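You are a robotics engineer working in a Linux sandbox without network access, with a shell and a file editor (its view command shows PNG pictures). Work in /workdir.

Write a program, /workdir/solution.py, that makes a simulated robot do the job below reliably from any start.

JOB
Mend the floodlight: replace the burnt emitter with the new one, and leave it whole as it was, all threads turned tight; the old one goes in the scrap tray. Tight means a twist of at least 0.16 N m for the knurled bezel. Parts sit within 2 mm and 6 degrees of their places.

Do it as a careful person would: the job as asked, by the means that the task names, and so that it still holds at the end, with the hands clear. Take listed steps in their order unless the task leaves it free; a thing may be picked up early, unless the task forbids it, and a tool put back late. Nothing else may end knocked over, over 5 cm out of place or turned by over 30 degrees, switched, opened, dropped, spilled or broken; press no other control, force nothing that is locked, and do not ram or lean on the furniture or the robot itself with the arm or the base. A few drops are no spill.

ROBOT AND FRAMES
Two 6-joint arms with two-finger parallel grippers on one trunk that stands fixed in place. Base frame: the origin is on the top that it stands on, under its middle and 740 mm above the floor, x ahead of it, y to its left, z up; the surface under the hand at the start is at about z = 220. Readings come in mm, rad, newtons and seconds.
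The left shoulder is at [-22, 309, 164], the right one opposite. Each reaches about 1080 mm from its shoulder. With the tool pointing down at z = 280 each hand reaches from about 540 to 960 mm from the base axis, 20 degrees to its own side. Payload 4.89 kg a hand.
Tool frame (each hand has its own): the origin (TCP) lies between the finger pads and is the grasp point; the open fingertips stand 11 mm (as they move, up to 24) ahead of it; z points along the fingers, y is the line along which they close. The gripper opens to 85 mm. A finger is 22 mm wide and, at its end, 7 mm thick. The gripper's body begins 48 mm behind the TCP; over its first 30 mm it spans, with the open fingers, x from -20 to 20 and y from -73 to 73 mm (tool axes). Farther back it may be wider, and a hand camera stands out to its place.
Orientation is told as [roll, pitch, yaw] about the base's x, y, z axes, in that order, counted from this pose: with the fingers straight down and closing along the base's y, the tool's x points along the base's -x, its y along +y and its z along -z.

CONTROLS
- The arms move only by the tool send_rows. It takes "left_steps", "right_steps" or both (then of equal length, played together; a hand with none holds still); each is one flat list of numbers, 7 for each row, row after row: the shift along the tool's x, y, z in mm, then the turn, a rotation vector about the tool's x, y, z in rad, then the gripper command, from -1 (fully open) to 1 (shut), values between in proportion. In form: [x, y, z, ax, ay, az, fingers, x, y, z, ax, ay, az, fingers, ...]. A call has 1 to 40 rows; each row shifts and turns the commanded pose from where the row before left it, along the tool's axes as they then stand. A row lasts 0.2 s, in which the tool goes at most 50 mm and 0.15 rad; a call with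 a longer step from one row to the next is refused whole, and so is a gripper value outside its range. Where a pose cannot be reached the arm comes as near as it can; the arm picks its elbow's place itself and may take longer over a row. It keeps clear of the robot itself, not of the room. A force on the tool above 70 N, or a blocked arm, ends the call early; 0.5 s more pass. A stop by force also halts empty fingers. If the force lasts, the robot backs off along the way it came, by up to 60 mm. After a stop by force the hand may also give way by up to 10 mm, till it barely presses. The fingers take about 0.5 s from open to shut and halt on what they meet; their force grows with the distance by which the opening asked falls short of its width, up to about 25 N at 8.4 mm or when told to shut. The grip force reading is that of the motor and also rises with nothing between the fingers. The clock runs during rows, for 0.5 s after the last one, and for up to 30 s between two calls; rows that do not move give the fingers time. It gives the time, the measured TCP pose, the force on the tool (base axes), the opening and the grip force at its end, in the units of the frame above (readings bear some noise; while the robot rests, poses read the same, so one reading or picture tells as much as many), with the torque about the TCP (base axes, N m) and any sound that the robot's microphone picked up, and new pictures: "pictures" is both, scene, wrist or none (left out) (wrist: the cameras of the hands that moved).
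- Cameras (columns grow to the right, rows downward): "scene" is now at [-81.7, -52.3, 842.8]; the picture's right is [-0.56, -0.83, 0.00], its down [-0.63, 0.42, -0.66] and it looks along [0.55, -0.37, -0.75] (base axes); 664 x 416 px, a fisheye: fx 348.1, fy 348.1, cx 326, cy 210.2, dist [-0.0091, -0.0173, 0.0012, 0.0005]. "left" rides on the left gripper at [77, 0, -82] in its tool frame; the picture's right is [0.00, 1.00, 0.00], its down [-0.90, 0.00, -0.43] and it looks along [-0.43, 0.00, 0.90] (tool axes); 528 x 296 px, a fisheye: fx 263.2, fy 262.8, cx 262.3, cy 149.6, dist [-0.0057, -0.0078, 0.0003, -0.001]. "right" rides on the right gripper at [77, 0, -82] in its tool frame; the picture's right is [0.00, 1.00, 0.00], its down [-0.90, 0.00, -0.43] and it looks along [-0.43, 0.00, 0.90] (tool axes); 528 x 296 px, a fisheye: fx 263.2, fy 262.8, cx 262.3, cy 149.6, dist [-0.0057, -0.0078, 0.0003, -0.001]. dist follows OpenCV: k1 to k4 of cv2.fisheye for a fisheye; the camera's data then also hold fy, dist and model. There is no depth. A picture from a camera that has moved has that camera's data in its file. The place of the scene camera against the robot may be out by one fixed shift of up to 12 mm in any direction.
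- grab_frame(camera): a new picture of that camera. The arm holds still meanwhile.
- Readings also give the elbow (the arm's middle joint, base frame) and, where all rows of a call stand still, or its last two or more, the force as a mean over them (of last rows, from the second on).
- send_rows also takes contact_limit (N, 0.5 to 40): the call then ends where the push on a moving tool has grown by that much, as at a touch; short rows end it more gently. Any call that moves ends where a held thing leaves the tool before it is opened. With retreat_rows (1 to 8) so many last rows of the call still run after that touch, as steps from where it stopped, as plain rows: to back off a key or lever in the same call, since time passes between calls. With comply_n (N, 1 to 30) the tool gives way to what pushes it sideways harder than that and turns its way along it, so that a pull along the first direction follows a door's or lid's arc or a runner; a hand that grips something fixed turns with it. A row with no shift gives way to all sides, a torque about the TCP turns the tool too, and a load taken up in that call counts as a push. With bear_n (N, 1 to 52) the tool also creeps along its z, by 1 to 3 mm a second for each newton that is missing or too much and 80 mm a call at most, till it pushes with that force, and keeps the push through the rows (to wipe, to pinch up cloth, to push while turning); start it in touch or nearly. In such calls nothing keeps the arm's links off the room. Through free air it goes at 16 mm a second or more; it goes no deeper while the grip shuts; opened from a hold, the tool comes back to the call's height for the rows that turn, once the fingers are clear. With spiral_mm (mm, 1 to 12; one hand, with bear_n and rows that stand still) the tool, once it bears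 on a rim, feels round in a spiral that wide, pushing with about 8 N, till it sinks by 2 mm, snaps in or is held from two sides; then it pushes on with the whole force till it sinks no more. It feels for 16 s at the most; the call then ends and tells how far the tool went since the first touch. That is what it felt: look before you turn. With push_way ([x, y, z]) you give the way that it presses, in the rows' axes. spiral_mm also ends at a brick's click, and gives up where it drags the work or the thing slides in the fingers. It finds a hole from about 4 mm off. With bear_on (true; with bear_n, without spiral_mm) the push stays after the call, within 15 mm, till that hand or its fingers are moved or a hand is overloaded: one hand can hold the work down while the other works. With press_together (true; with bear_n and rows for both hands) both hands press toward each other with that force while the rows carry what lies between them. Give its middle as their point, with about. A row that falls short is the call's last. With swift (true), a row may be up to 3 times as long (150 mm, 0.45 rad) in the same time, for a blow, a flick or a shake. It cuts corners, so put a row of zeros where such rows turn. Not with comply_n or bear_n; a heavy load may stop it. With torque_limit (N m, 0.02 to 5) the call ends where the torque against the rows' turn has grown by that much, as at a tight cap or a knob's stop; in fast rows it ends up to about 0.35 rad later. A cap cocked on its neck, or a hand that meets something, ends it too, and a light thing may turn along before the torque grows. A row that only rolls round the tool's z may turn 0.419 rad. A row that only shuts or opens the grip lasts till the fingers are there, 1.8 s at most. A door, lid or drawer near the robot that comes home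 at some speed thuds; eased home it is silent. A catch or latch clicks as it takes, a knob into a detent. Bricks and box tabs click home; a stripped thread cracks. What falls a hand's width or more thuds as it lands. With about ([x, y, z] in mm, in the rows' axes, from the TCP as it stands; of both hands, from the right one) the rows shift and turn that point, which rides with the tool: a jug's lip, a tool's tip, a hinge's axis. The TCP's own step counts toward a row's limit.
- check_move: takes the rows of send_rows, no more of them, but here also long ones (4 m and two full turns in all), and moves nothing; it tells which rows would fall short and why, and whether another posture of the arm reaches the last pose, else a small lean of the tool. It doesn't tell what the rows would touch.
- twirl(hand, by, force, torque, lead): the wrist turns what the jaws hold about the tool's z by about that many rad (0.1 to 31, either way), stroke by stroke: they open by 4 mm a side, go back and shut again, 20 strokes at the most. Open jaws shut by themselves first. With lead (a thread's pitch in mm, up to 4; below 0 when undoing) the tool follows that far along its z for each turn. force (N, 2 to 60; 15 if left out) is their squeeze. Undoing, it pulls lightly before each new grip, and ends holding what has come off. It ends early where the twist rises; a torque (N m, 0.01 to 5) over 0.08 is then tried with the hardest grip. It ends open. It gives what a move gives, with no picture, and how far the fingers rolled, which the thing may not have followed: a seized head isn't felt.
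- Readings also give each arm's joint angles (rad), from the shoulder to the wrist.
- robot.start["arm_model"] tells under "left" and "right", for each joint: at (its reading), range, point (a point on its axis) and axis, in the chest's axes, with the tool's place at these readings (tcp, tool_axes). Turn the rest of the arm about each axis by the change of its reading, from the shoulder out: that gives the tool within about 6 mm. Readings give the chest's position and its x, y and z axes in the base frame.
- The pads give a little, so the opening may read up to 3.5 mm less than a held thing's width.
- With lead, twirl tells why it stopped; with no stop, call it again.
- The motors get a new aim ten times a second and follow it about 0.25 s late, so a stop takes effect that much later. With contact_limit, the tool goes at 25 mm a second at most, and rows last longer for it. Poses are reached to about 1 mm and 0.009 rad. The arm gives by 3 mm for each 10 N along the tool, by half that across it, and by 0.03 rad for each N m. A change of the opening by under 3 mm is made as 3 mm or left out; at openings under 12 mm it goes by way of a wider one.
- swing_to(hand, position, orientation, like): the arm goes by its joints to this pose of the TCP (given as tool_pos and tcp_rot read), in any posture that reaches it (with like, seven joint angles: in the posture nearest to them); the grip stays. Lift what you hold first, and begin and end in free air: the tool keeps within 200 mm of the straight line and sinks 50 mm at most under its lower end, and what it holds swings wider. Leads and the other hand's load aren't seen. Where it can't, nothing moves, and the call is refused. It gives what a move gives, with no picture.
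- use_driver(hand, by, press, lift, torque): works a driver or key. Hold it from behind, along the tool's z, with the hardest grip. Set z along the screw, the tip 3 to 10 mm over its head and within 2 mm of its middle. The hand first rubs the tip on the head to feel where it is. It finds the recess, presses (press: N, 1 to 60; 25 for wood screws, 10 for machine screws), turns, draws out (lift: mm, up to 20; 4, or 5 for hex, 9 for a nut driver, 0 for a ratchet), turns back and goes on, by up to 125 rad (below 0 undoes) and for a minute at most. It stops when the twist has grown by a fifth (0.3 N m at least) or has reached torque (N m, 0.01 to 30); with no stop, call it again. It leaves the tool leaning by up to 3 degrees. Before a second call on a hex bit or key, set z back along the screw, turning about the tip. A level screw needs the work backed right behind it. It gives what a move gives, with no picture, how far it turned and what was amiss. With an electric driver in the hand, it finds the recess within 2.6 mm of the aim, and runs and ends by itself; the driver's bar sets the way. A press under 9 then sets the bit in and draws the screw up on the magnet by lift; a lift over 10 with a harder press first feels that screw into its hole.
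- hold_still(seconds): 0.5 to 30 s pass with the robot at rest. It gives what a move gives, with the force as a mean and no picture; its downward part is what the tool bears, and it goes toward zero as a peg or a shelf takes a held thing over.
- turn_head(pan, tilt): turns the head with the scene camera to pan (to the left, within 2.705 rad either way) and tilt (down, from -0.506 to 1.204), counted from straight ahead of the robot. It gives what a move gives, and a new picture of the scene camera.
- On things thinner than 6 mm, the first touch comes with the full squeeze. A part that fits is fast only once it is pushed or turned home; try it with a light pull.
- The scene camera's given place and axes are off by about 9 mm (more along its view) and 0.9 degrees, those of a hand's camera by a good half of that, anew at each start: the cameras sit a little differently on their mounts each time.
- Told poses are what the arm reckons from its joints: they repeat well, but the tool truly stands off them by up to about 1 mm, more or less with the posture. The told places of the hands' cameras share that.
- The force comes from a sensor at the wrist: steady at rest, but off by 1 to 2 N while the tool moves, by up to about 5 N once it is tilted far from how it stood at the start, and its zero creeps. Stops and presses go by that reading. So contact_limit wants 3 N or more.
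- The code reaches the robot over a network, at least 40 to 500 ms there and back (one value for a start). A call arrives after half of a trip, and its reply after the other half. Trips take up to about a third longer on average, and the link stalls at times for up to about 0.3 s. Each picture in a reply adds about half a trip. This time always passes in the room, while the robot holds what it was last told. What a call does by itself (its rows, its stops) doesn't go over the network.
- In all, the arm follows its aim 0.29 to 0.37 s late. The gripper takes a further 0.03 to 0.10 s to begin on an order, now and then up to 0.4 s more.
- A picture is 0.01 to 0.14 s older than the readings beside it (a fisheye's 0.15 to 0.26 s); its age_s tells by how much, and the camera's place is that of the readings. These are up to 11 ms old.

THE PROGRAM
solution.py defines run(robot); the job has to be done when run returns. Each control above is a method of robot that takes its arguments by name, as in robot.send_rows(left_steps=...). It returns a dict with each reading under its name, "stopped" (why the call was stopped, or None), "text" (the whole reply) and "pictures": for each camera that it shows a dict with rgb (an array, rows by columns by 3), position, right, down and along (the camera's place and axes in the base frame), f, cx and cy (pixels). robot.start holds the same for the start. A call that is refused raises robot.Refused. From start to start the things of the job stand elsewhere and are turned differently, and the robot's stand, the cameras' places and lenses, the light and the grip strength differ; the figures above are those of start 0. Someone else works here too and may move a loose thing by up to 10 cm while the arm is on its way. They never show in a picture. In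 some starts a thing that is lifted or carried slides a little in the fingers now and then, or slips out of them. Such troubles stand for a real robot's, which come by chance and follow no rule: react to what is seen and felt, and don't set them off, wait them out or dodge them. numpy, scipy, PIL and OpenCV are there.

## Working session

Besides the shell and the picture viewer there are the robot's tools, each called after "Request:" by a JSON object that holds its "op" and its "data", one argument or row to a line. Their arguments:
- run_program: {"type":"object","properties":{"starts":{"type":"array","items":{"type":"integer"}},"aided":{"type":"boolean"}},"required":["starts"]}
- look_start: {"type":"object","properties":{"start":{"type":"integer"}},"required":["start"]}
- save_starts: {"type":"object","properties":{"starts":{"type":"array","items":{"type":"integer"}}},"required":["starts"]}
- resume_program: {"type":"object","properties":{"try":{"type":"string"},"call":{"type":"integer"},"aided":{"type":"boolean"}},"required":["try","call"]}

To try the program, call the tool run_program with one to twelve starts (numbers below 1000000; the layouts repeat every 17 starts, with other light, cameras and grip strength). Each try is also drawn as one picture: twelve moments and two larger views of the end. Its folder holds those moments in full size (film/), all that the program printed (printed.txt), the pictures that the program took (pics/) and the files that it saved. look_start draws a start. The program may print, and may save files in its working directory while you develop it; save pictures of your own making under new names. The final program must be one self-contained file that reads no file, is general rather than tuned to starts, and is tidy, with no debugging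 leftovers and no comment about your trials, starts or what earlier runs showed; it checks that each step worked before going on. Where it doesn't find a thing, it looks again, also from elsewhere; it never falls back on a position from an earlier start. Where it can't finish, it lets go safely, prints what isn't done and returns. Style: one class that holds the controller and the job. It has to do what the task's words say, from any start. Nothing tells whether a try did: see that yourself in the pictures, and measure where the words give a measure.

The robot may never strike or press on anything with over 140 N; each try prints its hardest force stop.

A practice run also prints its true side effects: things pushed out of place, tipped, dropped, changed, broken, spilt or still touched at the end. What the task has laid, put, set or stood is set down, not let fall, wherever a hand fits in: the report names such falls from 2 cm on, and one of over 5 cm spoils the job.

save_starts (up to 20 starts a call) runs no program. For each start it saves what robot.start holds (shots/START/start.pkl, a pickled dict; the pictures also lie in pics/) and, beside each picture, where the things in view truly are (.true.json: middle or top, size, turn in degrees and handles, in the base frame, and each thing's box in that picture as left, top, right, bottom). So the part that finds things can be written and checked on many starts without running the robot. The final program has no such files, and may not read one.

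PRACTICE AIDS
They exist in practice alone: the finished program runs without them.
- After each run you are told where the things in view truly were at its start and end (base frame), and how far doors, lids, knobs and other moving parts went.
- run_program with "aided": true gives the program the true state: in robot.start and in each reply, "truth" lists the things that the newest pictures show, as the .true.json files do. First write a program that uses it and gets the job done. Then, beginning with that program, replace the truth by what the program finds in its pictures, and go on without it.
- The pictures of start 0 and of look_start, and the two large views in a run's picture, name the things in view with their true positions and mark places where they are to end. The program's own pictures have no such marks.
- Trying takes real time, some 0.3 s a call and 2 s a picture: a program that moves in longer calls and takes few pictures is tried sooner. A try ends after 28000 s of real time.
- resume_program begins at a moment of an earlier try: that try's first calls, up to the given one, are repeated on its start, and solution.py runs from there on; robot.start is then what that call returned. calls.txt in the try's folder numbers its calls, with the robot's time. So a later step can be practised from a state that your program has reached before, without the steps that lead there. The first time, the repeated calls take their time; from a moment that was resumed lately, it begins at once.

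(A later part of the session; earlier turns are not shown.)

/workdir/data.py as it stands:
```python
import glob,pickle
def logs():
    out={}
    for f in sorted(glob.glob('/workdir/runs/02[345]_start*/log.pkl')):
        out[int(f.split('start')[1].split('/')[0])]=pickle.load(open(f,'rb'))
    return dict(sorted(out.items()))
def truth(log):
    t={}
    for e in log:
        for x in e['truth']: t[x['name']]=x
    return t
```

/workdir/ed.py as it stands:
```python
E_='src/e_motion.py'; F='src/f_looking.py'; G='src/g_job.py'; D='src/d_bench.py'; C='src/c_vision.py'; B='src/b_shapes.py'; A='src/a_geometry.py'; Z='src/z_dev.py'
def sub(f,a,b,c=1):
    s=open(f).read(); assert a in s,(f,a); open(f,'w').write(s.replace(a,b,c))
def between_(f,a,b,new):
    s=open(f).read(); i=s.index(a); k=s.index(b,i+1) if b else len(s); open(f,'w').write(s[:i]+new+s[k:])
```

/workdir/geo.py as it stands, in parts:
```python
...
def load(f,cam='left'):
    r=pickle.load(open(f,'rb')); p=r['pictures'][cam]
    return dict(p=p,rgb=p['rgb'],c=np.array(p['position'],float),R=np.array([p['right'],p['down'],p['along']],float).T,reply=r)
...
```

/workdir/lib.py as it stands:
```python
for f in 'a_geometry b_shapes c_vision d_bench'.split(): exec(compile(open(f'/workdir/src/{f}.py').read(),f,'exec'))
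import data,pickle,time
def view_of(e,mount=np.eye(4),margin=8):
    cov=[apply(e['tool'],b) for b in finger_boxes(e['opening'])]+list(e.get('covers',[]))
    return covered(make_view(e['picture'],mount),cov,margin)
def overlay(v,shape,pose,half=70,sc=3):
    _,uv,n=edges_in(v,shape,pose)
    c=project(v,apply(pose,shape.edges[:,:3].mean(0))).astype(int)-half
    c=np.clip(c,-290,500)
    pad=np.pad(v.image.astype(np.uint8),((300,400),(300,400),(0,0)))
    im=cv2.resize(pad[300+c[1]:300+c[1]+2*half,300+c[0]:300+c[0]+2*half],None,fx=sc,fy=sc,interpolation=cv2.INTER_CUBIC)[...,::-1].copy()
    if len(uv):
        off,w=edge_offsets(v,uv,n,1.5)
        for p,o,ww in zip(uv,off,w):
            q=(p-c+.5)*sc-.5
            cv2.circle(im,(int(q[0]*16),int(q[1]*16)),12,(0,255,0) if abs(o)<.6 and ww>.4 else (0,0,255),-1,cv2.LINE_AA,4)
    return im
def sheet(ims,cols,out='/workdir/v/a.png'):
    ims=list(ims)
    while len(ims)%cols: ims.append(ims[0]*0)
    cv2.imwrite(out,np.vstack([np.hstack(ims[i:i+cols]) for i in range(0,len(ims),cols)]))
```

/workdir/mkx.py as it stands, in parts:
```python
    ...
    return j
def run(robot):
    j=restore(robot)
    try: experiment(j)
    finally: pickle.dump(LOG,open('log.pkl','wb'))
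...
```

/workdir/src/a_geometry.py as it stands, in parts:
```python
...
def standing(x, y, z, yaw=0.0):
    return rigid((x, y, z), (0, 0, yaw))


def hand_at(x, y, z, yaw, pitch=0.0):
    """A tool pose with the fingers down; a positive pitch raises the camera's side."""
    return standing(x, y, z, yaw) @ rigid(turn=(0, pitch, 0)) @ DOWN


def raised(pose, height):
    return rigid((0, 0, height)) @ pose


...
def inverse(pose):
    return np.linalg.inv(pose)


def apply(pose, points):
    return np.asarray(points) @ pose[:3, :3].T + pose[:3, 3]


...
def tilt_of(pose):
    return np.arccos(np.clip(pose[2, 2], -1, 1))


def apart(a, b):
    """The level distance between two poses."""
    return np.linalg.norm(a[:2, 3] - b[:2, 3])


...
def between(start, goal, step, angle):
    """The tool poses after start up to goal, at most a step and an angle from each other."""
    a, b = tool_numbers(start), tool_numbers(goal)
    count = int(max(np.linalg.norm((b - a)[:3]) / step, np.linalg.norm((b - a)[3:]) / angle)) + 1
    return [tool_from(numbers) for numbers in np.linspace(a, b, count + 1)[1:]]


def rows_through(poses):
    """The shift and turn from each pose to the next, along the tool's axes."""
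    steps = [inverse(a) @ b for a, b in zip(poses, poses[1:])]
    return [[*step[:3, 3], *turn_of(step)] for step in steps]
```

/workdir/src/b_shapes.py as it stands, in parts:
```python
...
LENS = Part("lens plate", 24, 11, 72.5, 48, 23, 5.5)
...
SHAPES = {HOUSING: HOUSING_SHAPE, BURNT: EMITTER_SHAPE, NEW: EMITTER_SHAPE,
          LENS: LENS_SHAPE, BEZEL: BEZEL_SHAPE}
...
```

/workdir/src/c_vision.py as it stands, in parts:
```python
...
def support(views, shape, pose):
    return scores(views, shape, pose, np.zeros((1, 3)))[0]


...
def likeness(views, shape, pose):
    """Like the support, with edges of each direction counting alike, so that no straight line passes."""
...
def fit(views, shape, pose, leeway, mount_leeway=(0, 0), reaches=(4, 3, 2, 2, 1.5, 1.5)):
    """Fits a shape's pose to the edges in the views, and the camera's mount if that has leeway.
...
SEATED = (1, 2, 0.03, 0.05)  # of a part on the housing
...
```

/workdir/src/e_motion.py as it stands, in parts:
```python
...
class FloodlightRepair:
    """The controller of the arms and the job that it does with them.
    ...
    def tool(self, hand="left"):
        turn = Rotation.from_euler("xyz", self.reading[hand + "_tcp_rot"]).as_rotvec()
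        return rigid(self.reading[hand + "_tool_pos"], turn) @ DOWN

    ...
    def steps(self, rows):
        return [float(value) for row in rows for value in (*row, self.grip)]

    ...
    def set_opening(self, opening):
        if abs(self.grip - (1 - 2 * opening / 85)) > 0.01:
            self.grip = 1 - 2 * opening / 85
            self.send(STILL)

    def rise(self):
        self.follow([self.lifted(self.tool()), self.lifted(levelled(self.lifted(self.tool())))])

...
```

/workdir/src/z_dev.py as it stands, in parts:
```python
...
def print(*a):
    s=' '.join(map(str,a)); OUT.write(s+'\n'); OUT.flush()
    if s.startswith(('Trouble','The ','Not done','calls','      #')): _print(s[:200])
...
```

View /workdir/v/b.png

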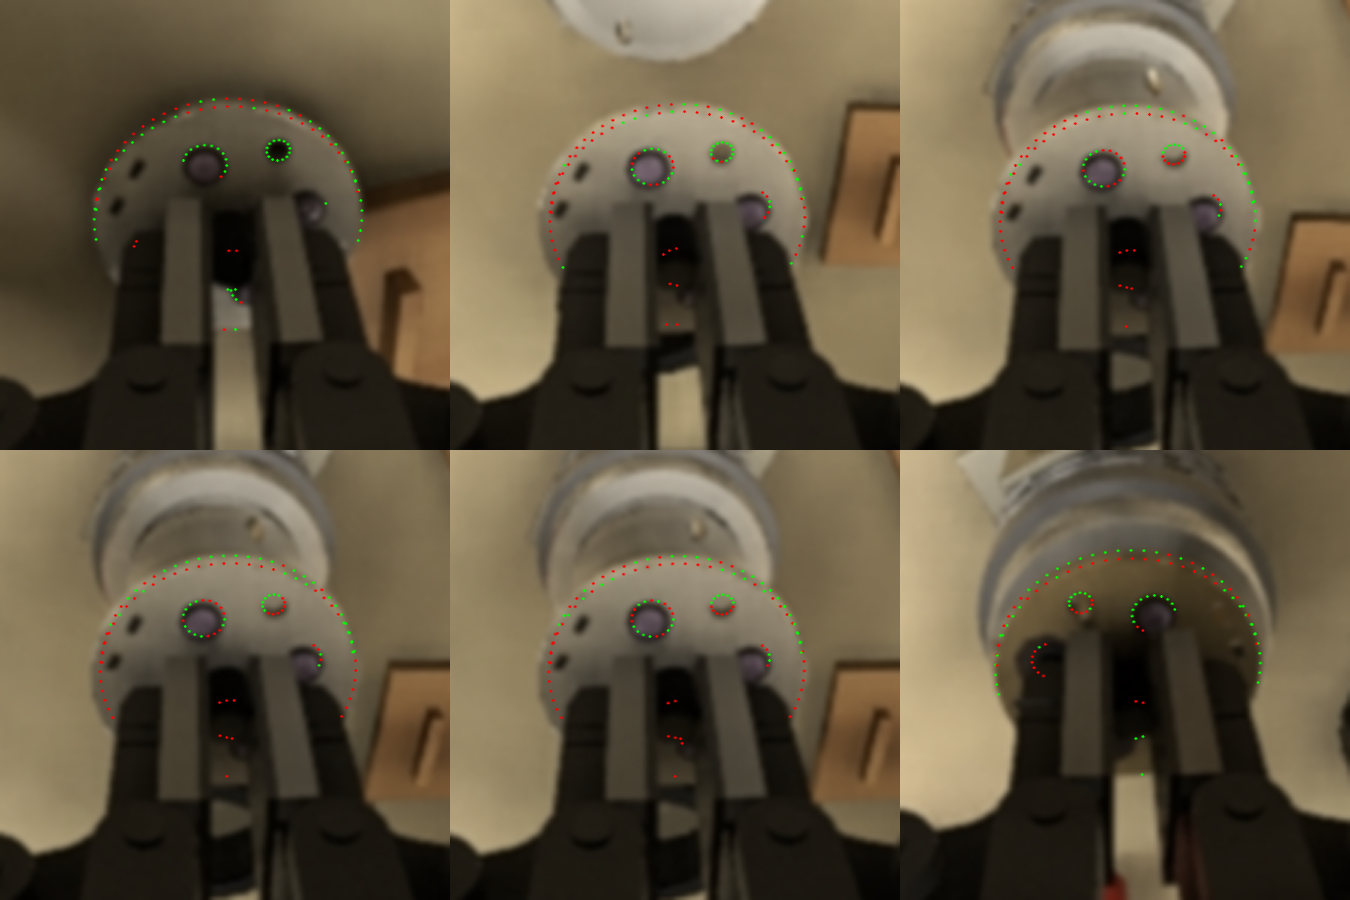

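View /workdir/v/c.png

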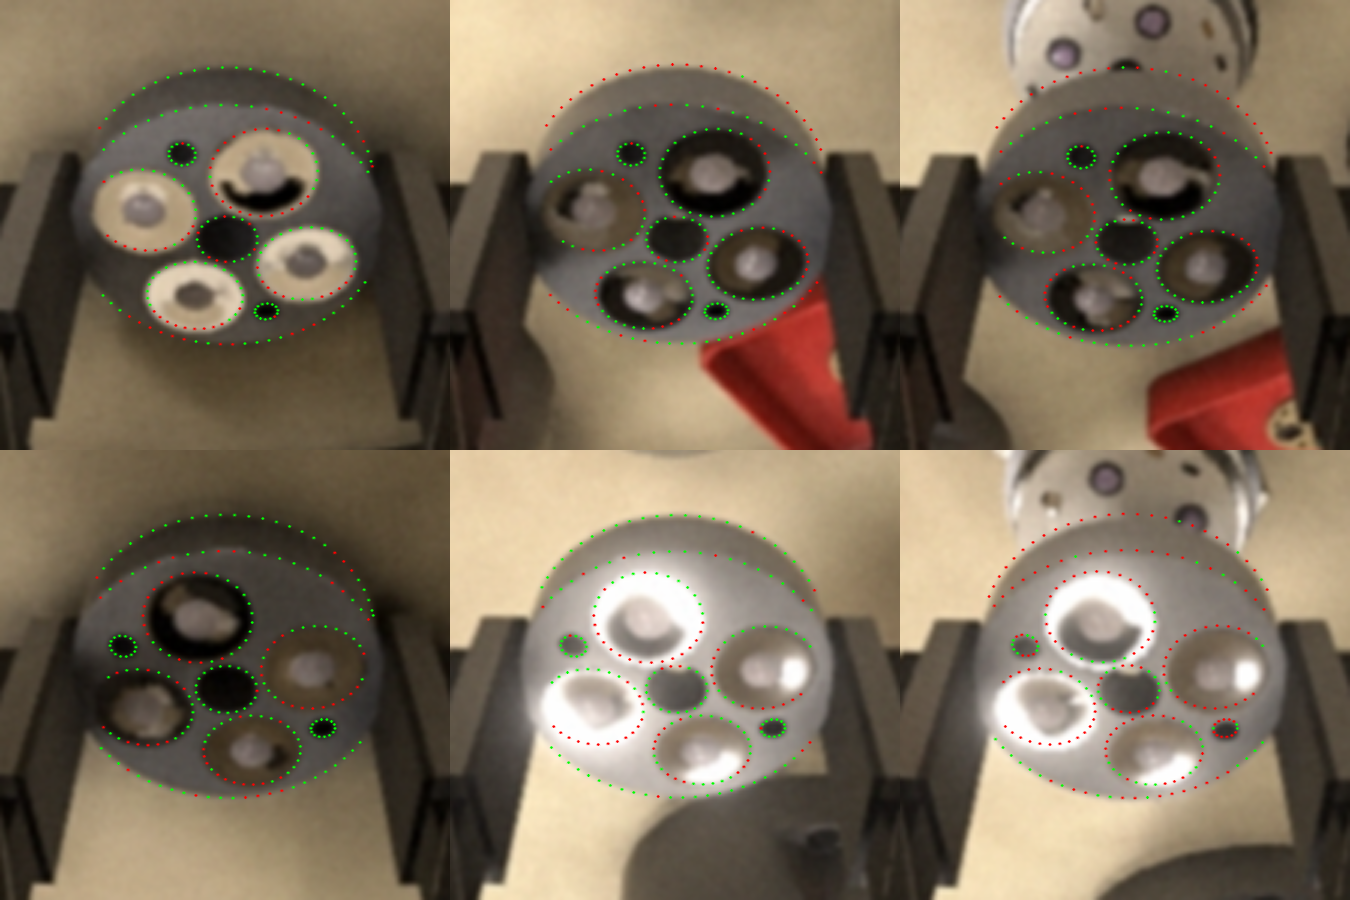

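```bash
cd /workdir; cat > t15.py <<'E'
from lib import *
import sys,glob
np.set_printoptions(suppress=True,precision=1,linewidth=200)
N={'bezel':'knurled bezel','lens plate':'lens plate','burnt emitter':'burnt emitter','new emitter':'emitter'}
P={p.name:p for p in SHAPES}
for r in sorted(glob.glob('runs/04[239]_*')):
    L=pickle.load(open(r+'/log.pkl','rb'))
    # base-frame offset between truth and estimate, from the housing
    d=[np.array(t['centre'][:2])-e['poses']['housing'][:2,3] for e in L if 'housing' in e['poses'] and 'put_on' in e['tag']+'put_on' for t in e['truth'] if t['name']=='floodlight housing']
    off=np.append(np.median(d,0),0)
    print(r,off)
    out='';last=None
    for i,e in enumerate(L):
        if not e['held']: last=None; continue
        t=[t for t in e['truth'] if t['name']==N[e['held']]]
        if not t: continue
        p=P[e['held']]
        c=apply(inverse(e['tool']),np.array(t[0]['centre'])-off); c[2]+=p.height/2
        n=L[i+1] if i+1<len(L) and L[i+1]['held']==e['held'] else None
        if last!=e['held']: out+='\n   '+e['held'][:5]
        last=e['held']
        if out.split('\n')[-1].count('|')<3: out+=f" | {i+1} {c} t{t[0]['tilt']}"+(f" est{n['hold'][:3,3]}" if n else '')
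    print(out[1:])
E
python3 t15.py
```

```text
runs/042_start3 [ 1.  -2.3  0. ]
   bezel | 20 [-0.2 -1.9 28.5] t1 est[-0.5 -1.2 28. ] | 21 [ 0.2 -2.  34.3] t1
   lens  | 25 [-1.2 -0.8 23.9] t0 est[-0.6  0.  23.3] | 26 [-1.  -1.2 23.8] t0 est[-0.6  0.  23.3] | 27 [-0.9 -1.7 23.7] t0
   burnt | 34 [ 0.2 -0.3 29.1] t0
   new e | 43 [ 0.4  1.1 33.9] t0 est[ 0.1  1.3 33.9] | 44 [ 0.5  1.2 34.7] t1
   lens  | 60 [ 0.7  0.4 23.8] t1 est[ 0.4  0.8 23.2] | 61 [ 0.6  0.8 23. ] t1
   bezel | 67 [-0.3 -0.7 28.6] t1 est[-0.2 -1.1 27.9] | 68 [-0.3 -0.7 28.8] t1
runs/042_start4 [1.8 0.8 0. ]
   bezel | 20 [-0.8 -1.3 28.6] t0
   lens  | 24 [ 0.2 -1.1 24. ] t0 est[-0.   0.  23.2] | 25 [ 0.1 -1.1 23.3] t0 est[-0.   0.  23.2] | 26 [ 0.4  0.5 23.5] t1
   burnt | 33 [-0.7 -1.5 30.3] t1
   new e | 42 [-0.8 -1.8 29.3] t1 est[-0.4 -1.5 29.2] | 43 [-0.5 -1.5 29.5] t0
   lens  | 49 [-0.1  1.3 23.7] t1 est[ 0.2  1.1 22.9] | 50 [-0.1  1.2 23.6] t1
   bezel | 56 [ 0.3 -2.  28.4] t0 est[-0.  -1.6 27.8] | 57 [-0.2 -2.1 28.4] t1
runs/042_start8 [0.8 0.6 0. ]
   bezel | 20 [ 1.2 -0.4 28.3] t0
   lens  | 24 [ 0.1 -0.6 24.8] t0 est[ 0.2  0.  23.4] | 25 [ 0.  -0.6 24.1] t0 est[-0.2  0.  23.3] | 26 [-0.1 -0.4 24.7] t0 est[-0.2  0.  23.3]
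   burnt | 51 [ 0.3 -1.2 29.1] t0
   new e | 60 [ 1.5 -0.6 28.7] t1 est[ 2.  -1.2 28.1] | 61 [ 1.  -0.  29.6] t1 est[ 3.1 -1.2 25.3] | 62 [ 1.7 -0.3 29. ] t0 est[ 3.1 -1.4 25.8]
   lens  | 70 [ 1.  -0.2 22.8] t1 est[ 1.4 -0.7 22.6] | 71 [ 1.2 -0.  23.7] t1
   bezel | 77 [-0.1  0.2 28.9] t0 est[-0.5  0.5 27.9] | 78 [-0.2 -0.3 28.4] t0
runs/042_start9 [ 0.1 -1.6  0. ]
   bezel | 20 [-0.2 -0.8 29.1] t0
   lens  | 24 [-0.9 -1.6 23.9] t0 est[-0.4  0.  23.1] | 25 [-0.7 -1.6 23.2] t0 est[ 0.1  0.  22.9] | 26 [-0.2 -1.3 23.7] t0 est[ 0.1  0.  22.9]
   burnt | 45 [-0.2 -0.3 28.6] t0
   new e | 54 [-2.4  1.  28.8] t1 est[-1.4  1.1 28.4] | 55 [-2.4  1.3 28.7] t1
   lens  | 61 [ 0.5  1.1 23. ] t1 est[ 0.7  0.8 21.8] | 62 [ 0.5  1.5 22.8] t0
   bezel | 68 [-0.3  1.3 28.7] t1 est[-0.2  0.9 28.4] | 69 [-0.6  1.5 28.7] t1
runs/043_start0 [-0.9  1.1  0. ]
   bezel | 20 [ 1.2  1.2 28. ] t0
   lens  | 24 [ 0.2  0.1 24. ] t0 est[-0.2  0.  22.8] | 25 [ 0.2  0.3 23.6] t0 est[ 0.5  0.  22.9] | 26 [ 0.6  0.7 24.1] t0 est[ 0.5  0.  22.9]
   burnt | 37 [-0.2 -0.1 30.1] t0
   new e | 46 [-2.1 -0.7 33.9] t3 est[-1.6 -1.4 33. ] | 47 [-2.1 -0.7 34. ] t2
   lens  | 53 [ 0.   0.8 22.6] t1 est[ 0.7  0.6 21.5] | 54 [ 0.6  0.6 23.3] t1
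   bezel | 60 [-0.4  0.7 28.2] t1 est[-0.7  0.  27.4] | 61 [-0.3 -0.3 28.4] t1
runs/043_start1 [-0.1 -2.2  0. ]
   bezel | 20 [-2.2 -1.  29.4] t0
   lens  | 24 [ 1.1  2.5 24.7] t0 est[ 0.7  0.  23.6] | 25 [ 1.   2.4 24.2] t0 est[ 0.7  0.  23.6] | 26 [ 0.7  2.2 24.1] t0
   burnt | 33 [-0.4 -0.4 28.5] t0
   new e | 42 [ 0.8  0.8 34.9] t0 est[ 1.1  0.8 33. ] | 43 [ 0.1  0.9 34.9] t0
   lens  | 49 [ 0.4  1.1 23.5] t1 est[-0.1  0.8 22.7] | 50 [ 0.5  1.  23.4] t1 est[-0.   0.9 22.7] | 51 [ 0.3  0.6 23.3] t1 est[-0.2  0.7 23. ]
   bezel | 60 [-0.2  0.8 28. ] t1 est[-0.7  0.5 28.2] | 61 [-0.2  0.8 28.5] t1
runs/043_start10 [1.7 0.  0. ]
   bezel | 20 [ 1.3 -1.6 29.2] t0
   lens  | 24 [ 0.2  0.3 24.5] t0 est[ 0.1  0.  23.6] | 25 [ 0.1  0.3 23.6] t0 est[-0.   0.  23.4] | 26 [ 0.2  0.4 24.3] t0 est[-0.   0.  23.4]
   lens  | 34 [-0.5 -1.4 23.6] t1
   burnt | 41 [-0.9 -1.4 28.2] t0
   new e | 50 [ 0.7  0.9 29.1] t0 est[-1.2  1.9 31.4] | 51 [ 0.5  1.7 29.3] t0 est[-0.9  2.2 31.2] | 52 [ 0.7  1.9 29.5] t1 est[-0.5  2.3 30.9]
   lens  | 60 [-1.3 -1.2 24.4] t0 est[-1.3 -1.4 23.4] | 61 [-1.7 -1.  23.8] t1
   bezel | 67 [ 0.4 -0.7 28.8] t1 est[-0.4 -0.6 28.4] | 68 [ 0.2 -1.1 28.1] t1 est[-0.  -0.4 28.2] | 69 [ 0.3 -1.  28.7] t1
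   bezel | 73 [-0.5 -1.3 27.8] t1 est[-0.8 -1.3 27.6] | 74 [-0.6 -1.8 28.2] t0
runs/043_start2 [ 1.1 -0.2  0. ]
   bezel | 20 [ 0.8 -0.7 29.3] t0
   lens  | 24 [ 0.5  0.1 23.7] t0 est[ 0.3  0.  22.8] | 25 [ 0.4  0.3 23.7] t0 est[-0.5  0.  22.8] | 26 [-0.1  0.6 23.6] t0 est[-0.5  0.  22.8]
   burnt | 37 [ 0.3 -1.1 29.8] t0
   new e | 46 [-0.8 -1.  29. ] t1 est[-0.6 -1.4 28.6] | 47 [-1.3 -0.9 29.3] t1
   lens  | 53 [ 0.6 -1.1 23.3] t0 est[ 0.9 -1.2 22.3] | 54 [ 0.2 -0.4 23.9] t1
   bezel | 60 [ 0.6  0.4 28.7] t1 est[-0.6  0.5 28. ] | 61 [ 0.2  0.3 28.6] t1
runs/043_start5 [-1.6  1.2  0. ]
   bezel | 20 [-0.2  1.9 28. ] t0
   lens  | 24 [-0.2 -1.1 23.7] t0 est[-0.4  0.  23. ] | 25 [-0.1 -1.3 23.7] t0 est[-0.4  0.  23. ] | 26 [-0.6 -0.2 22.9] t0
   burnt | 33 [ 0.6  1.2 28.8] t1
   new e | 42 [ 3.6  1.3 34.8] t2 est[ 1.9  1.4 36.2] | 43 [ 3.3  1.6 34.9] t2
   lens  | 49 [-0.8  1.4 23.9] t1 est[-0.3  1.8 22.5] | 50 [-1.1  2.  23.7] t1
   bezel | 56 [ 1.1  1.8 28.6] t1 est[ 0.1  1.2 27.5] | 57 [ 0.9  1.3 28.2] t1
runs/043_start7 [0.5 0.  0. ]

runs/049_start12 [-0.4  0.3  0. ]
   bezel | 25 [ 0.7  0.6 29.2] t0 est[-0.2  0.8 28.7] | 26 [ 0.5  0.2 29.3] t0
   lens  | 30 [ 0.2 -0.8 24.3] t0 est[ 0.  -1.8 23.1] | 31 [ 0.2 -0.6 23.8] t0 est[-0.3  0.  23.2] | 32 [-1.  -0.8 24.4] t0 est[-1.1 -1.4 23.2]
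   burnt | 43 [ 0.5 -0.6 29.4] t0 est[-0.4 -1.6 29.6] | 44 [ 0.3 -1.  29.7] t0
   new e | 50 [ 0.2 -0.6 29.2] t14 est[-0.3 -1.4 28.5] | 51 [ 0.1  0.2 29. ] t0 est[-0.2  1.2 28.4] | 52 [ 0.3  0.8 29.7] t0
   lens  | 58 [ 0.8  1.  22. ] t0 est[-0.9  1.3 23. ] | 59 [ 1.3  0.4 22.4] t1 est[-1.   1.1 24.9] | 60 [ 0.8  0.8 22.2] t1 est[-1.4  1.5 24.8]
   lens  | 69 [ 1.   0.7 23.1] t0 est[-0.3  0.4 23.2] | 70 [ 0.8  0.2 24. ] t0 est[ 0.   0.4 23.2] | 71 [ 0.2  0.5 23.2] t1
   bezel | 77 [-0.1 -0.4 28.6] t0 est[-1.  -0.5 28.3] | 78 [ 0.7 -0.3 28. ] t0 est[-1.2  0.1 28.1] | 79 [ 0.3 -0.4 28.5] t1
runs/049_start13 [ 0.4 -2.1  0. ]
   bezel | 25 [ 0.7 -1.4 28.4] t0
   bezel | 29 [ 0.2 -1.7 29.9] t0 est[ 0.1 -1.1 29.1] | 30 [-0.1 -2.3 30. ] t1
   lens  | 34 [ 0.7 -0.6 23.9] t0 est[ 0.4 -0.5 22.8] | 35 [ 0.5 -0.5 23.6] t0 est[ 0.2  0.  22.9] | 36 [ 1.1 -0.5 23.8] t0 est[ 0.5 -0.7 22.7]
   burnt | 65 [ 0.7 -0.2 28.8] t0 est[ 0.4  0.3 29.3] | 66 [ 0.8 -0.5 29.3] t1
   new e | 72 [-0.3  1.9 30.2] t0 est[-0.1  1.4 29.6] | 73 [-3.1 -1.  30.3] t1 est[-2.3 -0.8 29.6] | 74 [-2.8 -0.9 30.4] t0
   lens  | 80 [-0.2 -1.7 23.3] t0 est[-0.5 -1.5 23.8] | 81 [ 2.2 -0.2 24. ] t1 est[-0.4 -0.4 25.7] | 82 [ 1.9  0.4 24.1] t1
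   bezel | 88 [ 1.2  0.8 27.8] t0 est[-0.4  0.4 27.8] | 89 [ 0.8 -0.2 27.5] t0 est[ 0.1 -0.2 27.8] | 90 [ 0.6 -0.1 28.3] t1
runs/049_start14 [1.4 0.8 0. ]
   bezel | 25 [ 0.9 -1.7 28.8] t0 est[ 0.8 -0.8 28.4] | 26 [ 1.5 -1.5 28.7] t1
   lens  | 30 [-1.2  1.  23.5] t0 est[-0.3  1.4 22.6] | 31 [-0.8  0.9 23.4] t0 est[-0.3  1.4 22.6] | 32 [-0.1 -1.  23. ] t0
   burnt | 39 [ 0.2 -1.5 28.1] t0 est[-0.6 -1.5 28.7] | 40 [-1.1 -1.6 28.9] t1
   new e | 46 [-0.7 -1.4 34.2] t1 est[-0.9 -0.9 34.7] | 47 [-1.1  0.3 34.2] t1 est[-0.9  0.5 34.7] | 48 [-0.9  0.3 34.7] t1
   lens  | 54 [ 0.2 -0.9 23.5] t0 est[-0.1 -1.4 23.1] | 55 [-2.1 -2.  24. ] t1 est[-0.8 -1.6 21.3] | 56 [-1.9 -2.1 23.9] t0 est[-0.7 -1.3 21.5]
   lens  | 65 [ 0.5 -1.2 23.4] t0 est[ 0.6 -1.3 23.4] | 66 [ 0.6 -1.  23.9] t1 est[ 0.1 -0.2 23.5] | 67 [-0.6 -0.8 23.3] t0
   bezel | 73 [-0.9  0.1 29. ] t0 est[-0.3  0.5 28.5] | 74 [-0.4  0.5 29. ] t1 est[-0.3  0.7 28.5] | 75 [-0.2  0.3 28.7] t0
runs/049_start15 [2.  0.6 0. ]
   bezel | 25 [-0.1 -1.6 28.3] t0 est[-0.1 -1.6 28.1] | 26 [-0.5 -1.6 28.8] t1
   lens  | 30 [-0.4  1.5 23.6] t0 est[-0.2  1.  23.2] | 31 [-0.1  1.9 23.2] t0 est[-0.2  1.  23.2] | 32 [ 0.3  1.6 23.4] t0
   burnt | 39 [-0.7 -1.2 27.7] t0 est[-0.7 -1.2 28.8] | 40 [-1.5 -2.4 31.9] t0
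   new e | 46 [ 0.  -0.2 29.4] t12 est[-0.  -0.5 29. ] | 47 [ 3.1 -0.5 29.8] t0 est[ 0.2  1.3 35. ] | 48 [ 3.7 -0.8 28.7] t1 est[ 0.4  0.8 34.9]
   lens  | 61 [ 1.6  1.1 22.5] t0 est[ 0.1  1.1 22.8] | 62 [ 1.6  1.1 23.2] t1 est[ 0.3  1.1 22.7] | 63 [ 1.4  0.8 23.5] t1 est[ 0.8  1.2 22.7]
   lens  | 72 [-0.4 -2.4 22.2] t0 est[-0.8 -1.6 23. ] | 73 [-0.4 -2.  23.2] t1 est[-0.6 -1.5 23. ] | 74 [-0.8 -1.4 22.6] t1 est[-0.1 -1.5 23. ]
   lens  | 83 [-0.9  0.2 23. ] t0 est[-0.9 -0.2 23.1] | 84 [-1.   0.1 23.2] t0 est[-0.6  0.2 23.2] | 85 [-0.9  0.4 23.9] t1 est[-0.8  0.1 23.2]
   lens  | 94 [ 0.1 -2.3 22.3] t0 est[ 0.1 -1.6 22.9] | 95 [-0.5 -2.2 23. ] t0 est[-0.4 -1.5 22.9] | 96 [-0.2 -1.7 22.8] t0 est[-0.2 -1.3 23. ]
   lens  | 105 [-0.2 -0.7 22.7] t0 est[-0.3  0.  22.8] | 106 [-0.  -0.9 22.4] t0 est[-0.6  0.  22.7] | 107 [-0.4 -0.3 23.7] t0 est[-0.1 -0.2 22.7]
   lens  | 116 [-0.5 -1.9 21.5] t0 est[-0.2 -1.4 22.2] | 117 [-0.  -1.9 22. ] t1 est[-0.2 -1.5 22.2] | 118 [-0.7 -1.5 22.3] t1 est[-0.1 -1.3 22.2]
runs/049_start16 [-1.5 -0.3  0. ]
   bezel | 27 [ 0.5  1.2 28.3] t0 est[ 0.2  1.5 28. ] | 28 [ 0.2  2.1 28. ] t1
   lens  | 32 [ 0.5 -0.2 24.1] t0 est[ 0.2 -0.1 23.3] | 33 [ 0.4 -0.2 23.5] t0 est[ 0.1  0.  23.1] | 34 [ 0.5 -0.  23.9] t0 est[ 0.5 -0.2 23.1]
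   burnt | 45 [-1.1  1.2 28.2] t0 est[-0.9  1.4 28.9] | 46 [ 0.3  1.2 28.9] t0
   new e | 52 [-0.9  1.3 29.5] t14 est[-0.2  1.8 29.2] | 53 [ 1.   0.8 29.2] t0 est[ 0.5  1.2 29.2] | 54 [ 0.3  0.9 29.4] t1
   lens  | 60 [ 1.2  1.  22.1] t0 est[ 0.1  1.6 23.1] | 61 [ 0.2  1.4 22.8] t1 est[ 0.2  1.7 21.3] | 62 [-0.4  1.  22. ] t0
   bezel | 76 [-0.2  0.7 28.5] t0 est[-0.7  0.7 28.4] | 77 [ 0.6  0.9 28.7] t1 est[-0.2  0.9 28.3] | 78 [-0.5  1.1 28.5] t0
runs/049_start7 [-0.5  2.1  0. ]
   bezel | 25 [-0.8  1.2 28.9] t0 est[-1.5  1.  28.5] | 26 [-1.3  1.4 28.2] t1
   lens  | 30 [-0.   1.5 22.7] t1 est[-0.2  1.3 22.8] | 31 [-0.7  1.7 23.3] t1
```

```bash
cd /workdir; python3 - <<'E'
from ed import *
sub(Z,"def run(robot):","""_fp=FloodlightRepair.free_places
def _fp2(j):
    r=_fp(j); print('free',[tuple(p.astype(int).tolist()) for c,p in r]); return r
FloodlightRepair.free_places=_fp2
def run(robot):""")
E
cat > exp.py <<'E'
def experiment(j):
    j.set_opening(48)
    j.grip=1
    j.held=LENS; j.hold=inverse(j.tool())@standing(72.5,88.7,78,1.22)
    j.rise()
    r=j.robot
    for x in (0,40,80,120,160,200,240,280):
        s=''
        for y in range(-100,380,40):
            n=0
            for yaw in (-3.3,-2.3,-1.3,-0.3,0.7):
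                poses=[j.tool()]
                for g in [hand_at(235,100,140,yaw),hand_at(x,y,140,yaw),hand_at(x,y,23,yaw)]: poses+=between(poses[-1],g,120,0.45)
                rep=r.check_move(left_steps=j.steps(rows_through(poses)[:40]))
                n+=not any('short' in k for k in rep)
            s+=f' {n}'
        _print(x,s)
E
python3 mkx.py 049_start7 31
```

```text
call 156 take_off/take/free_lens ['housing', 'new emitter', 'bezel', 'lens plate'] {'burnt emitter': 69.5, 'lens plate': 72.5} lens plate 48.0
```

Request:
{"op": "resume_program", "data": {
  "try": "049_start7",
  "call": 156,
  "aided": true
}}

```text
start 7: the program ran to its end; ended at 490 s after 482 calls; force stops 0; side effects: flood lenses is still touched; picture: runs/050_start7/film.png
truly, at the start (base frame, mm): floodlight housing middle [67.0, 105.0, 39.0], turned -113.0 degrees; emitter middle [144.0, -114.0, 12.0], turned -169.0 degrees; lens plate middle [67.0, 105.0, 78.0], turned -113.0 degrees; knurled bezel middle [67.0, 105.0, 72.0], turned -113.0 degrees; flood scrap top [172.0, -241.0, 4.0], turned 157.0 degrees; leaflet middle [487.0, 290.0, 133.0], turned -90.0 degrees; leaflet middle [451.0, -149.0, 133.0], turned -92.0 degrees; blue balun carton middle [208.0, 290.0, 8.0], turned -86.0 degrees; brown mailer right lid wing middle [280.0, 508.0, 2.0], turned to 0.0 degrees (shut 90.0, open 0.0)
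truly, at the end (base frame, mm): floodlight housing middle [73.0, 90.0, 39.0], turned -110.0 degrees; emitter middle [144.0, -114.0, 12.0], turned -169.0 degrees; lens plate middle [73.0, 89.0, 98.0], turned -109.0 degrees; knurled bezel middle [186.0, 116.0, 16.0], turned -106.0 degrees; burnt emitter middle [73.0, 89.0, 77.0], turned -110.0 degrees; flood scrap top [172.0, -241.0, 4.0], turned 157.0 degrees; ribbed block middle [138.0, -30.0, 8.0], turned -90.0 degrees; white keypad middle [28.0, -105.0, 8.0], turned -89.0 degrees; ribbed block middle [192.0, -105.0, 8.0], turned -100.0 degrees; blue balun carton middle [208.0, 290.0, 8.0], turned -86.0 degrees; brown mailer right inner wall middle [102.0, 415.0, 2.0], turned to 0.0 degrees (shut 90.0, open 0.0); scrap tray middle [172.0, -241.0, 14.0], turned 157.0 degrees; brown mailer right outer wall middle [102.0, 488.0, 2.0], turned to -0.0 degrees (shut 90.0, open 0.0); brown mailer right front ear middle [13.0, 500.0, 2.0], turned to -0.0 degrees (shut 90.0, open 0.0); leaflet middle [451.0, -149.0, 133.0], turned -92.0 degrees; brown mailer right back ear middle [191.0, 500.0, 2.0], turned to 0.0 degrees (shut 90.0, open 0.0)
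truly, parts that move: brown mailer right lid wing turns from 90 (shut) to 0 (open) degrees: 0 at the start, 0 to 0 on the way, 0 at the end; brown mailer right inner wall turns from 90 (shut) to 0 (open) degrees: 0 at the start, 0 to 0 on the way, 0 at the end; brown mailer right wall top turns from 90 (shut) to 0 (open) degrees: 0 at the start, 0 to 0 on the way, 0 at the end; brown mailer right outer wall turns from 90 (shut) to 0 (open) degrees: -0 at the start, -0 to -0 on the way, -0 at the end; brown mailer right front ear turns from 90 (shut) to 0 (open) degrees: -0 at the start, -0 to -0 on the way, -0 at the end; brown mailer right back ear turns from 90 (shut) to 0 (open) degrees: 0 at the start, 0 to 0 on the way, 0 at the end
0  0 0 0 0 0 3 5 0 0 0 0 0
40  0 0 0 0 1 5 5 0 0 0 0 0
80  5 2 1 4 3 5 5 0 0 0 0 0
120  5 5 5 5 5 5 5 0 0 0 0 0
160  5 5 5 5 5 5 5 5 0 0 0 0
200  5 5 5 5 5 5 5 5 0 0 0 0
240  5 5 5 5 5 5 5 5 5 0 0 0
280  5 5 5 5 5 5 5 5 5 4 0 0
```

```bash
cd /workdir; for s in 12 16 7; do grep "housing_in(\[1\], 6)\|press_rim\|turn_rim" runs/049_start$s/full.txt | cut -d' ' -f4- | cut -c1-120 | head -24; echo; done
```

```text
housing_in([1], 6) -> True <[ 167.6 -182.7    0. ] y-167.4 t0.0>
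press_rim(-3.70, 45) -> 0.01 [ 166.9 -184.5  107.9] F[-5.5, 7.1, 46.3] T0.05 w46.8
turn_rim(-0.80, 0.06, 45) -> False [ 168.9 -184.3  108.3] F[2.0, 7.2, 44.7] T-0.09 w46.5 rise 0.19 yaw -2.90
housing_in([1], 6) -> True <[ 167.6 -183.1    0. ] y-167.2 t0.0>
press_rim(-3.70, 28) -> 0.01 [ 166.6 -184.3  108.8] F[-4.1, 4.6, 27.8] T0.06 w44.5
turn_rim(-4.90, 0.26, 28) -> False [ 166.8 -184.   109.8] F[-4.9, 3.8, 27.3] T-0.05 w45.6 rise 1.73 yaw 1.20
housing_in([1], 6) -> True <[ 167.5 -185.     0. ] y-166.3 t0.0>
press_rim(-3.70, 28) -> 0.01 [ 167.4 -185.7  110.2] F[-3.5, 5.1, 27.9] T0.05 w44.8
turn_rim(-4.90, 0.26, 28) -> False [ 166.8 -187.1  111.1] F[-4.9, 0.3, 27.1] T-0.03 w44.8 rise 3.13 yaw 1.20
housing_in([1], 6) -> True <[ 167.5 -187.4    0. ] y-165.3 t0.0>
press_rim(-3.70, 28) -> 0.00 [ 167.7 -188.2  111.2] F[-4.0, 5.2, 28.9] T0.05 w44.8
turn_rim(-4.90, 0.26, 28) -> False [ 166.5 -189.4  112.3] F[-5.1, -0.6, 27.6] T-0.04 w45.1 rise 4.13 yaw 1.20
housing_in([1], 6) -> True <[ 167.8 -189.8    0. ] y-163.3 t0.0>
press_rim(-3.70, 28) -> 0.01 [ 167.6 -190.6  112.3] F[-4.1, 5.1, 29.0] T0.04 w44.8
turn_rim(-4.90, 0.26, 28) -> True [ 166.9 -190.9  113.6] F[-0.4, 0.5, 2.9] T0.01 w42.8 rise 4.89 yaw -0.23
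housing_in([1], 6) -> True <[ 168.9 -195.     0. ] y-163.9 t0.0>
press_rim(1.20, 28) -> 0.00 [ 169.  -195.2  113. ] F[-1.2, 5.7, 27.8] T-0.03 w45.1
turn_rim(4.90, 0.15, 28) -> False [ 169.8 -195.5  112. ] F[0.3, 2.8, 27.0] T0.02 w44.8 rise 3.59 yaw -3.70
housing_in([1], 6) -> True <[ 169.7 -196.5    0. ] y-163.3 t0.0>
press_rim(1.20, 28) -> 0.01 [ 170.6 -197.3  111.9] F[-1.0, 5.9, 27.8] T0.0 w44.8
turn_rim(4.90, 0.15, 28) -> False [ 171.4 -197.9  110.8] F[1.8, 2.7, 28.5] T0.03 w45.1 rise 2.49 yaw -3.70
housing_in([1], 6) -> True <[ 171.1 -198.7    0. ] y-163.3 t0.0>
press_rim(1.20, 28) -> 0.01 [ 171.9 -198.9  110.7] F[-0.1, 6.5, 27.8] T-0.01 w44.8
turn_rim(4.90, 0.15, 28) -> False [ 171.8 -198.5  109.5] F[0.3, 6.2, 27.6] T0.04 w45.1 rise 1.29 yaw -3.70

housing_in([1], 6) -> True <[ 180.3 -170.2    0. ] y-145.5 t0.0>
press_rim(-3.70, 45) -> 0.01 [ 180.6 -171.5  108.2] F[-3.9, 9.4, 46.6] T0.02 w46.1
turn_rim(-0.80, 0.06, 45) -> False [ 180.9 -171.   108.6] F[-2.0, 8.9, 47.2] T-0.08 w44.8 rise 0.19 yaw -2.90
housing_in([1], 6) -> True <[ 180.4 -170.7    0. ] y-145.4 t0.0>
press_rim(-3.70, 28) -> 0.01 [ 180.  -171.   109.3] F[-4.0, 4.7, 29.0] T0.04 w44.0
turn_rim(-4.90, 0.26, 28) -> False [ 179.9 -171.   110.4] F[0.1, 0.1, 0.3] T0.0 w42.8 rise 1.47 yaw -0.73
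housing_in([1], 6) -> True <[ 180.9 -171.4    0. ] y-145.2 t0.0>
press_rim(-3.70, 28) -> 0.01 [ 180.9 -172.2  110. ] F[-3.6, 6.3, 29.2] T0.01 w44.4
turn_rim(-4.90, 0.26, 28) -> False [ 181.1 -171.4  111.3] F[0.1, 0.1, 0.3] T-0.02 w42.8 rise 2.21 yaw -0.55
housing_in([1], 6) -> True <[ 181.3 -173.4    0. ] y-144.1 t0.0>
press_rim(-3.70, 28) -> 0.01 [ 182.1 -174.4  111. ] F[-0.7, 3.6, 27.3] T0.0 w42.4
turn_rim(-4.90, 0.26, 28) -> False [ 181.5 -174.3  111.6] F[0.4, 0.4, -0.4] T0.0 w43.3 rise 2.93 yaw -1.75
housing_in([1], 6) -> True <[ 182. -176.    0.] y-142.3 t0.0>
press_rim(-3.70, 28) -> 0.03 [ 182.2 -177.1  111.3] F[-3.9, 4.4, 27.0] T0.04 w44.0
turn_rim(-4.90, 0.26, 28) -> False [ 182.  -179.4  112.5] F[-3.6, -5.4, 27.3] T-0.05 w44.4 rise 3.93 yaw 1.20
housing_in([1], 6) -> True <[ 184.4 -176.4    0. ] y-139.4 t0.0>
press_rim(-3.70, 28) -> 0.02 [ 184.5 -176.9  112.4] F[-3.3, 5.0, 27.6] T0.04 w44.0
turn_rim(-4.90, 0.26, 28) -> False [ 183.6 -179.6  113.6] F[-4.4, -3.0, 26.7] T-0.06 w42.8 rise 5.03 yaw 1.19
housing_in([1], 6) -> True <[ 186.4 -179.1    0. ] y-137.0 t0.0>
press_rim(-3.70, 28) -> 0.01 [ 186.2 -180.   113.4] F[-4.1, 4.7, 27.2] T0.04 w44.4
turn_rim(-4.90, 0.26, 28) -> True [ 186.8 -179.6  114.1] F[0.6, 0.3, 2.3] T0.02 w42.8 rise 4.95 yaw -3.34
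housing_in([1], 6) -> True <[ 189.2 -180.9    0. ] y-136.0 t0.0>
press_rim(1.20, 28) -> 0.01 [ 189.7 -181.5  113.6] F[0.0, 6.2, 28.0] T0.0 w44.4
turn_rim(4.90, 0.15, 28) -> False [ 187.7 -181.5  112.5] F[-6.1, 4.7, 26.9] T0.03 w44.4 rise 3.89 yaw -3.71

housing_in([1], 6) -> True <[ 67.2 102.6   0. ] y67.9 t0.0>
press_rim(-3.70, 45) -> 0.00 [ 67.2 102.  109.3] F[-7.5, 7.6, 44.6] T0.2 w46.4
turn_rim(-0.80, 0.06, 45) -> False [ 68.6 101.4 109.3] F[1.5, 5.3, 46.7] T-0.06 w46.8 rise 0.19 yaw -2.91
housing_in([1], 6) -> True <[ 67.5 102.2   0. ] y67.8 t0.0>
press_rim(-3.70, 28) -> 0.02 [ 67.4 101.1 109.5] F[-5.0, 4.3, 27.9] T0.04 w45.2
turn_rim(-4.90, 0.26, 28) -> False [ 67.2  99.1 110.8] F[-5.8, -2.0, 29.7] T-0.03 w45.2 rise 1.03 yaw 1.20
housing_in([1], 6) -> True <[68.5 98.7  0. ] y68.9 t0.0>
press_rim(-3.70, 28) -> 0.00 [ 68.7  97.6 110.8] F[-5.7, 3.6, 28.4] T0.02 w44.9
turn_rim(-4.90, 0.26, 28) -> False [ 68.2  95.5 112.1] F[-5.9, -4.0, 26.7] T-0.04 w45.2 rise 2.33 yaw 1.19
housing_in([1], 6) -> True <[69.8 95.2  0. ] y68.7 t0.0>
press_rim(-3.70, 28) -> 0.02 [ 69.5  94.9 111.9] F[-4.9, 2.4, 26.8] T0.03 w44.9
turn_rim(-4.90, 0.26, 28) -> False [ 70.   93.6 113.2] F[-2.2, -0.8, 28.0] T-0.05 w44.9 rise 3.43 yaw 1.20
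housing_in([1], 6) -> True <[70.6 93.   0. ] y69.3 t0.0>
press_rim(-3.70, 28) -> 0.01 [ 70.9  92.4 113.3] F[-2.4, 4.1, 25.8] T0.03 w44.9
turn_rim(-4.90, 0.26, 28) -> True [ 70.1  91.2 114.5] F[-0.5, -0.4, 4.0] T0.01 w43.3 rise 4.50 yaw -0.19
```

```bash
cd /workdir; cat > t16.py <<'E'
from lib import *
import sys,glob
np.set_printoptions(suppress=True,precision=2,linewidth=200)
P={p.name:p for p in SHAPES}
for r in sorted(glob.glob('runs/04[239]_*')):
    L=pickle.load(open(r+'/log.pkl','rb')); out=r[5:]
    i=0
    while i<len(L)-2:
        e=L[i]
        if e['tag'].endswith('locate/locate_housing/views_of') and L[i+1]['tag']==e['tag']:
            views=[view_of(x,x['mount'],3) for x in L[i:i+2]]
            name=max(e['stack'],key=lambda n:{'bezel':3,'lens plate':2}.get(n,1)) if e['stack'] else None
            if name:
                part=P[name]; h=L[i+2]['poses']['housing']
                pose=fit(views,SHAPES[part],raised(h,e['stack'][name]),SEATED)[0]
                out+=f" | {name[:3]} {support(views,SHAPES[part],pose):.2f} {likeness(views,SHAPES[part],pose):.2f} z{pose[2,3]-e['stack'][name]:.1f} t{np.degrees(tilt_of(pose)):.1f} d{apart(pose,h):.1f}"
            i+=1
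        i+=1
    print(out)
E
python3 t16.py
```

```text
042_start3 | bez 0.69 0.58 z-0.1 t0.6 d0.3 | len 0.82 0.77 z-0.4 t0.1 d0.1 | bur 0.70 0.66 z-0.5 t0.2 d0.1 | new 0.73 0.67 z-0.3 t0.8 d0.3 | len 0.80 0.74 z-0.4 t0.5 d0.2 | bez 0.71 0.62 z0.2 t0.2 d0.1
042_start4 | bez 0.69 0.59 z0.1 t0.3 d0.3 | len 0.84 0.79 z-0.2 t0.5 d0.1 | bur 0.73 0.69 z-0.5 t0.4 d0.2 | new 0.78 0.71 z0.4 t0.5 d0.3 | len 0.85 0.80 z0.2 t0.5 d0.2 | bez 0.67 0.55 z0.2 t0.2 d0.4
042_start8 | bez 0.70 0.62 z-0.4 t0.1 d0.2 | len 0.78 0.70 z0.4 t0.1 d0.1 | bur 0.69 0.64 z-0.3 t0.6 d0.2 | new 0.81 0.74 z-0.2 t0.4 d0.2 | len 0.78 0.71 z0.2 t0.2 d0.2 | bez 0.69 0.59 z0.5 t0.4 d0.1
042_start9 | bez 0.69 0.56 z0.5 t0.4 d0.4 | len 0.85 0.80 z-0.2 t0.3 d0.1 | bur 0.69 0.66 z-0.5 t0.2 d0.2 | new 0.82 0.76 z-0.1 t0.2 d0.2 | len 0.77 0.70 z-0.1 t0.3 d0.2 | bez 0.67 0.56 z0.3 t0.7 d0.4
043_start0 | bez 0.71 0.60 z-0.3 t0.6 d0.3 | len 0.81 0.75 z0.2 t0.3 d0.1 | bur 0.69 0.63 z-0.4 t0.2 d0.3 | new 0.82 0.73 z0.0 t0.3 d0.1 | len 0.85 0.79 z0.3 t0.1 d0.2 | bez 0.68 0.56 z-0.1 t0.4 d0.1
043_start1 | bez 0.68 0.57 z-0.1 t0.2 d0.4 | len 0.81 0.74 z0.1 t0.3 d0.1 | bur 0.69 0.64 z-0.3 t0.1 d0.2 | new 0.80 0.72 z0.2 t0.2 d0.4 | len 0.82 0.78 z0.0 t0.2 d0.2 | bez 0.65 0.52 z0.4 t0.5 d0.4
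043_start10 | bez 0.70 0.60 z-0.7 t0.1 d0.2 | len 0.85 0.82 z-0.1 t0.1 d0.1 | bur 0.71 0.67 z-1.0 t0.5 d0.2 | new 0.80 0.71 z-0.3 t0.1 d0.1 | len 0.77 0.70 z-0.4 t0.7 d0.2 | bez 0.66 0.53 z0.1 t0.4 d0.4
043_start2 | bez 0.69 0.63 z-0.1 t0.6 d0.1 | len 0.76 0.72 z-0.1 t0.3 d0.1 | bur 0.63 0.58 z-0.5 t0.5 d0.2 | new 0.75 0.68 z-0.2 t0.3 d0.1 | len 0.74 0.66 z0.1 t0.3 d0.1 | bez 0.69 0.60 z0.0 t0.5 d0.2
043_start5 | bez 0.71 0.62 z-0.5 t0.6 d0.4 | len 0.81 0.76 z-0.3 t0.3 d0.1 | bur 0.65 0.58 z-0.7 t0.4 d0.1 | new 0.74 0.68 z0.0 t0.6 d0.2 | len 0.82 0.77 z-0.0 t0.4 d0.1 | bez 0.62 0.51 z0.4 t0.5 d0.1
043_start7 | bez 0.66 0.54 z-0.0 t0.6 d0.4
049_start12 | bez 0.69 0.58 z-0.6 t0.4 d0.2 | len 0.80 0.75 z0.2 t0.3 d0.1 | bur 0.67 0.61 z-0.2 t0.2 d0.1 | new 0.77 0.71 z0.5 t0.5 d0.1 | len 0.86 0.83 z0.0 t0.1 d0.2 | bez 0.67 0.52 z0.3 t0.4 d0.3
049_start13 | bez 0.67 0.58 z0.0 t0.3 d0.4 | len 0.88 0.82 z-0.1 t0.1 d0.1 | bur 0.66 0.62 z-0.5 t0.5 d0.3 | new 0.77 0.69 z-0.1 t0.5 d0.2 | len 0.82 0.76 z0.1 t0.0 d0.2 | bez 0.68 0.58 z0.5 t0.4 d0.1
049_start14 | bez 0.70 0.61 z-0.0 t0.2 d0.2 | len 0.85 0.82 z-0.1 t0.2 d0.0 | bur 0.69 0.62 z-0.6 t0.6 d0.1 | new 0.79 0.72 z-0.0 t0.3 d0.4 | len 0.78 0.71 z-0.1 t0.5 d0.2 | bez 0.66 0.56 z0.4 t0.8 d0.5
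049_start15 | bez 0.66 0.57 z-0.2 t0.1 d0.2 | len 0.76 0.73 z-0.7 t0.2 d0.1 | bur 0.70 0.64 z-1.1 t0.1 d0.2 | new 0.66 0.62 z3.6 t7.3 d1.4 | new 0.43 0.33 z2.5 t2.0 d1.5
049_start16 | bez 0.71 0.62 z-0.8 t0.5 d0.0 | len 0.84 0.80 z-0.2 t0.3 d0.1 | bur 0.67 0.64 z-0.7 t0.1 d0.3 | new 0.79 0.75 z-0.5 t0.3 d0.1 | len 0.80 0.74 z-0.6 t0.3 d0.1 | bez 0.65 0.54 z0.4 t0.5 d0.4
049_start7 | bez 0.66 0.53 z-0.2 t0.8 d0.4 | len 0.79 0.74 z-0.2 t0.5 d0.3
```

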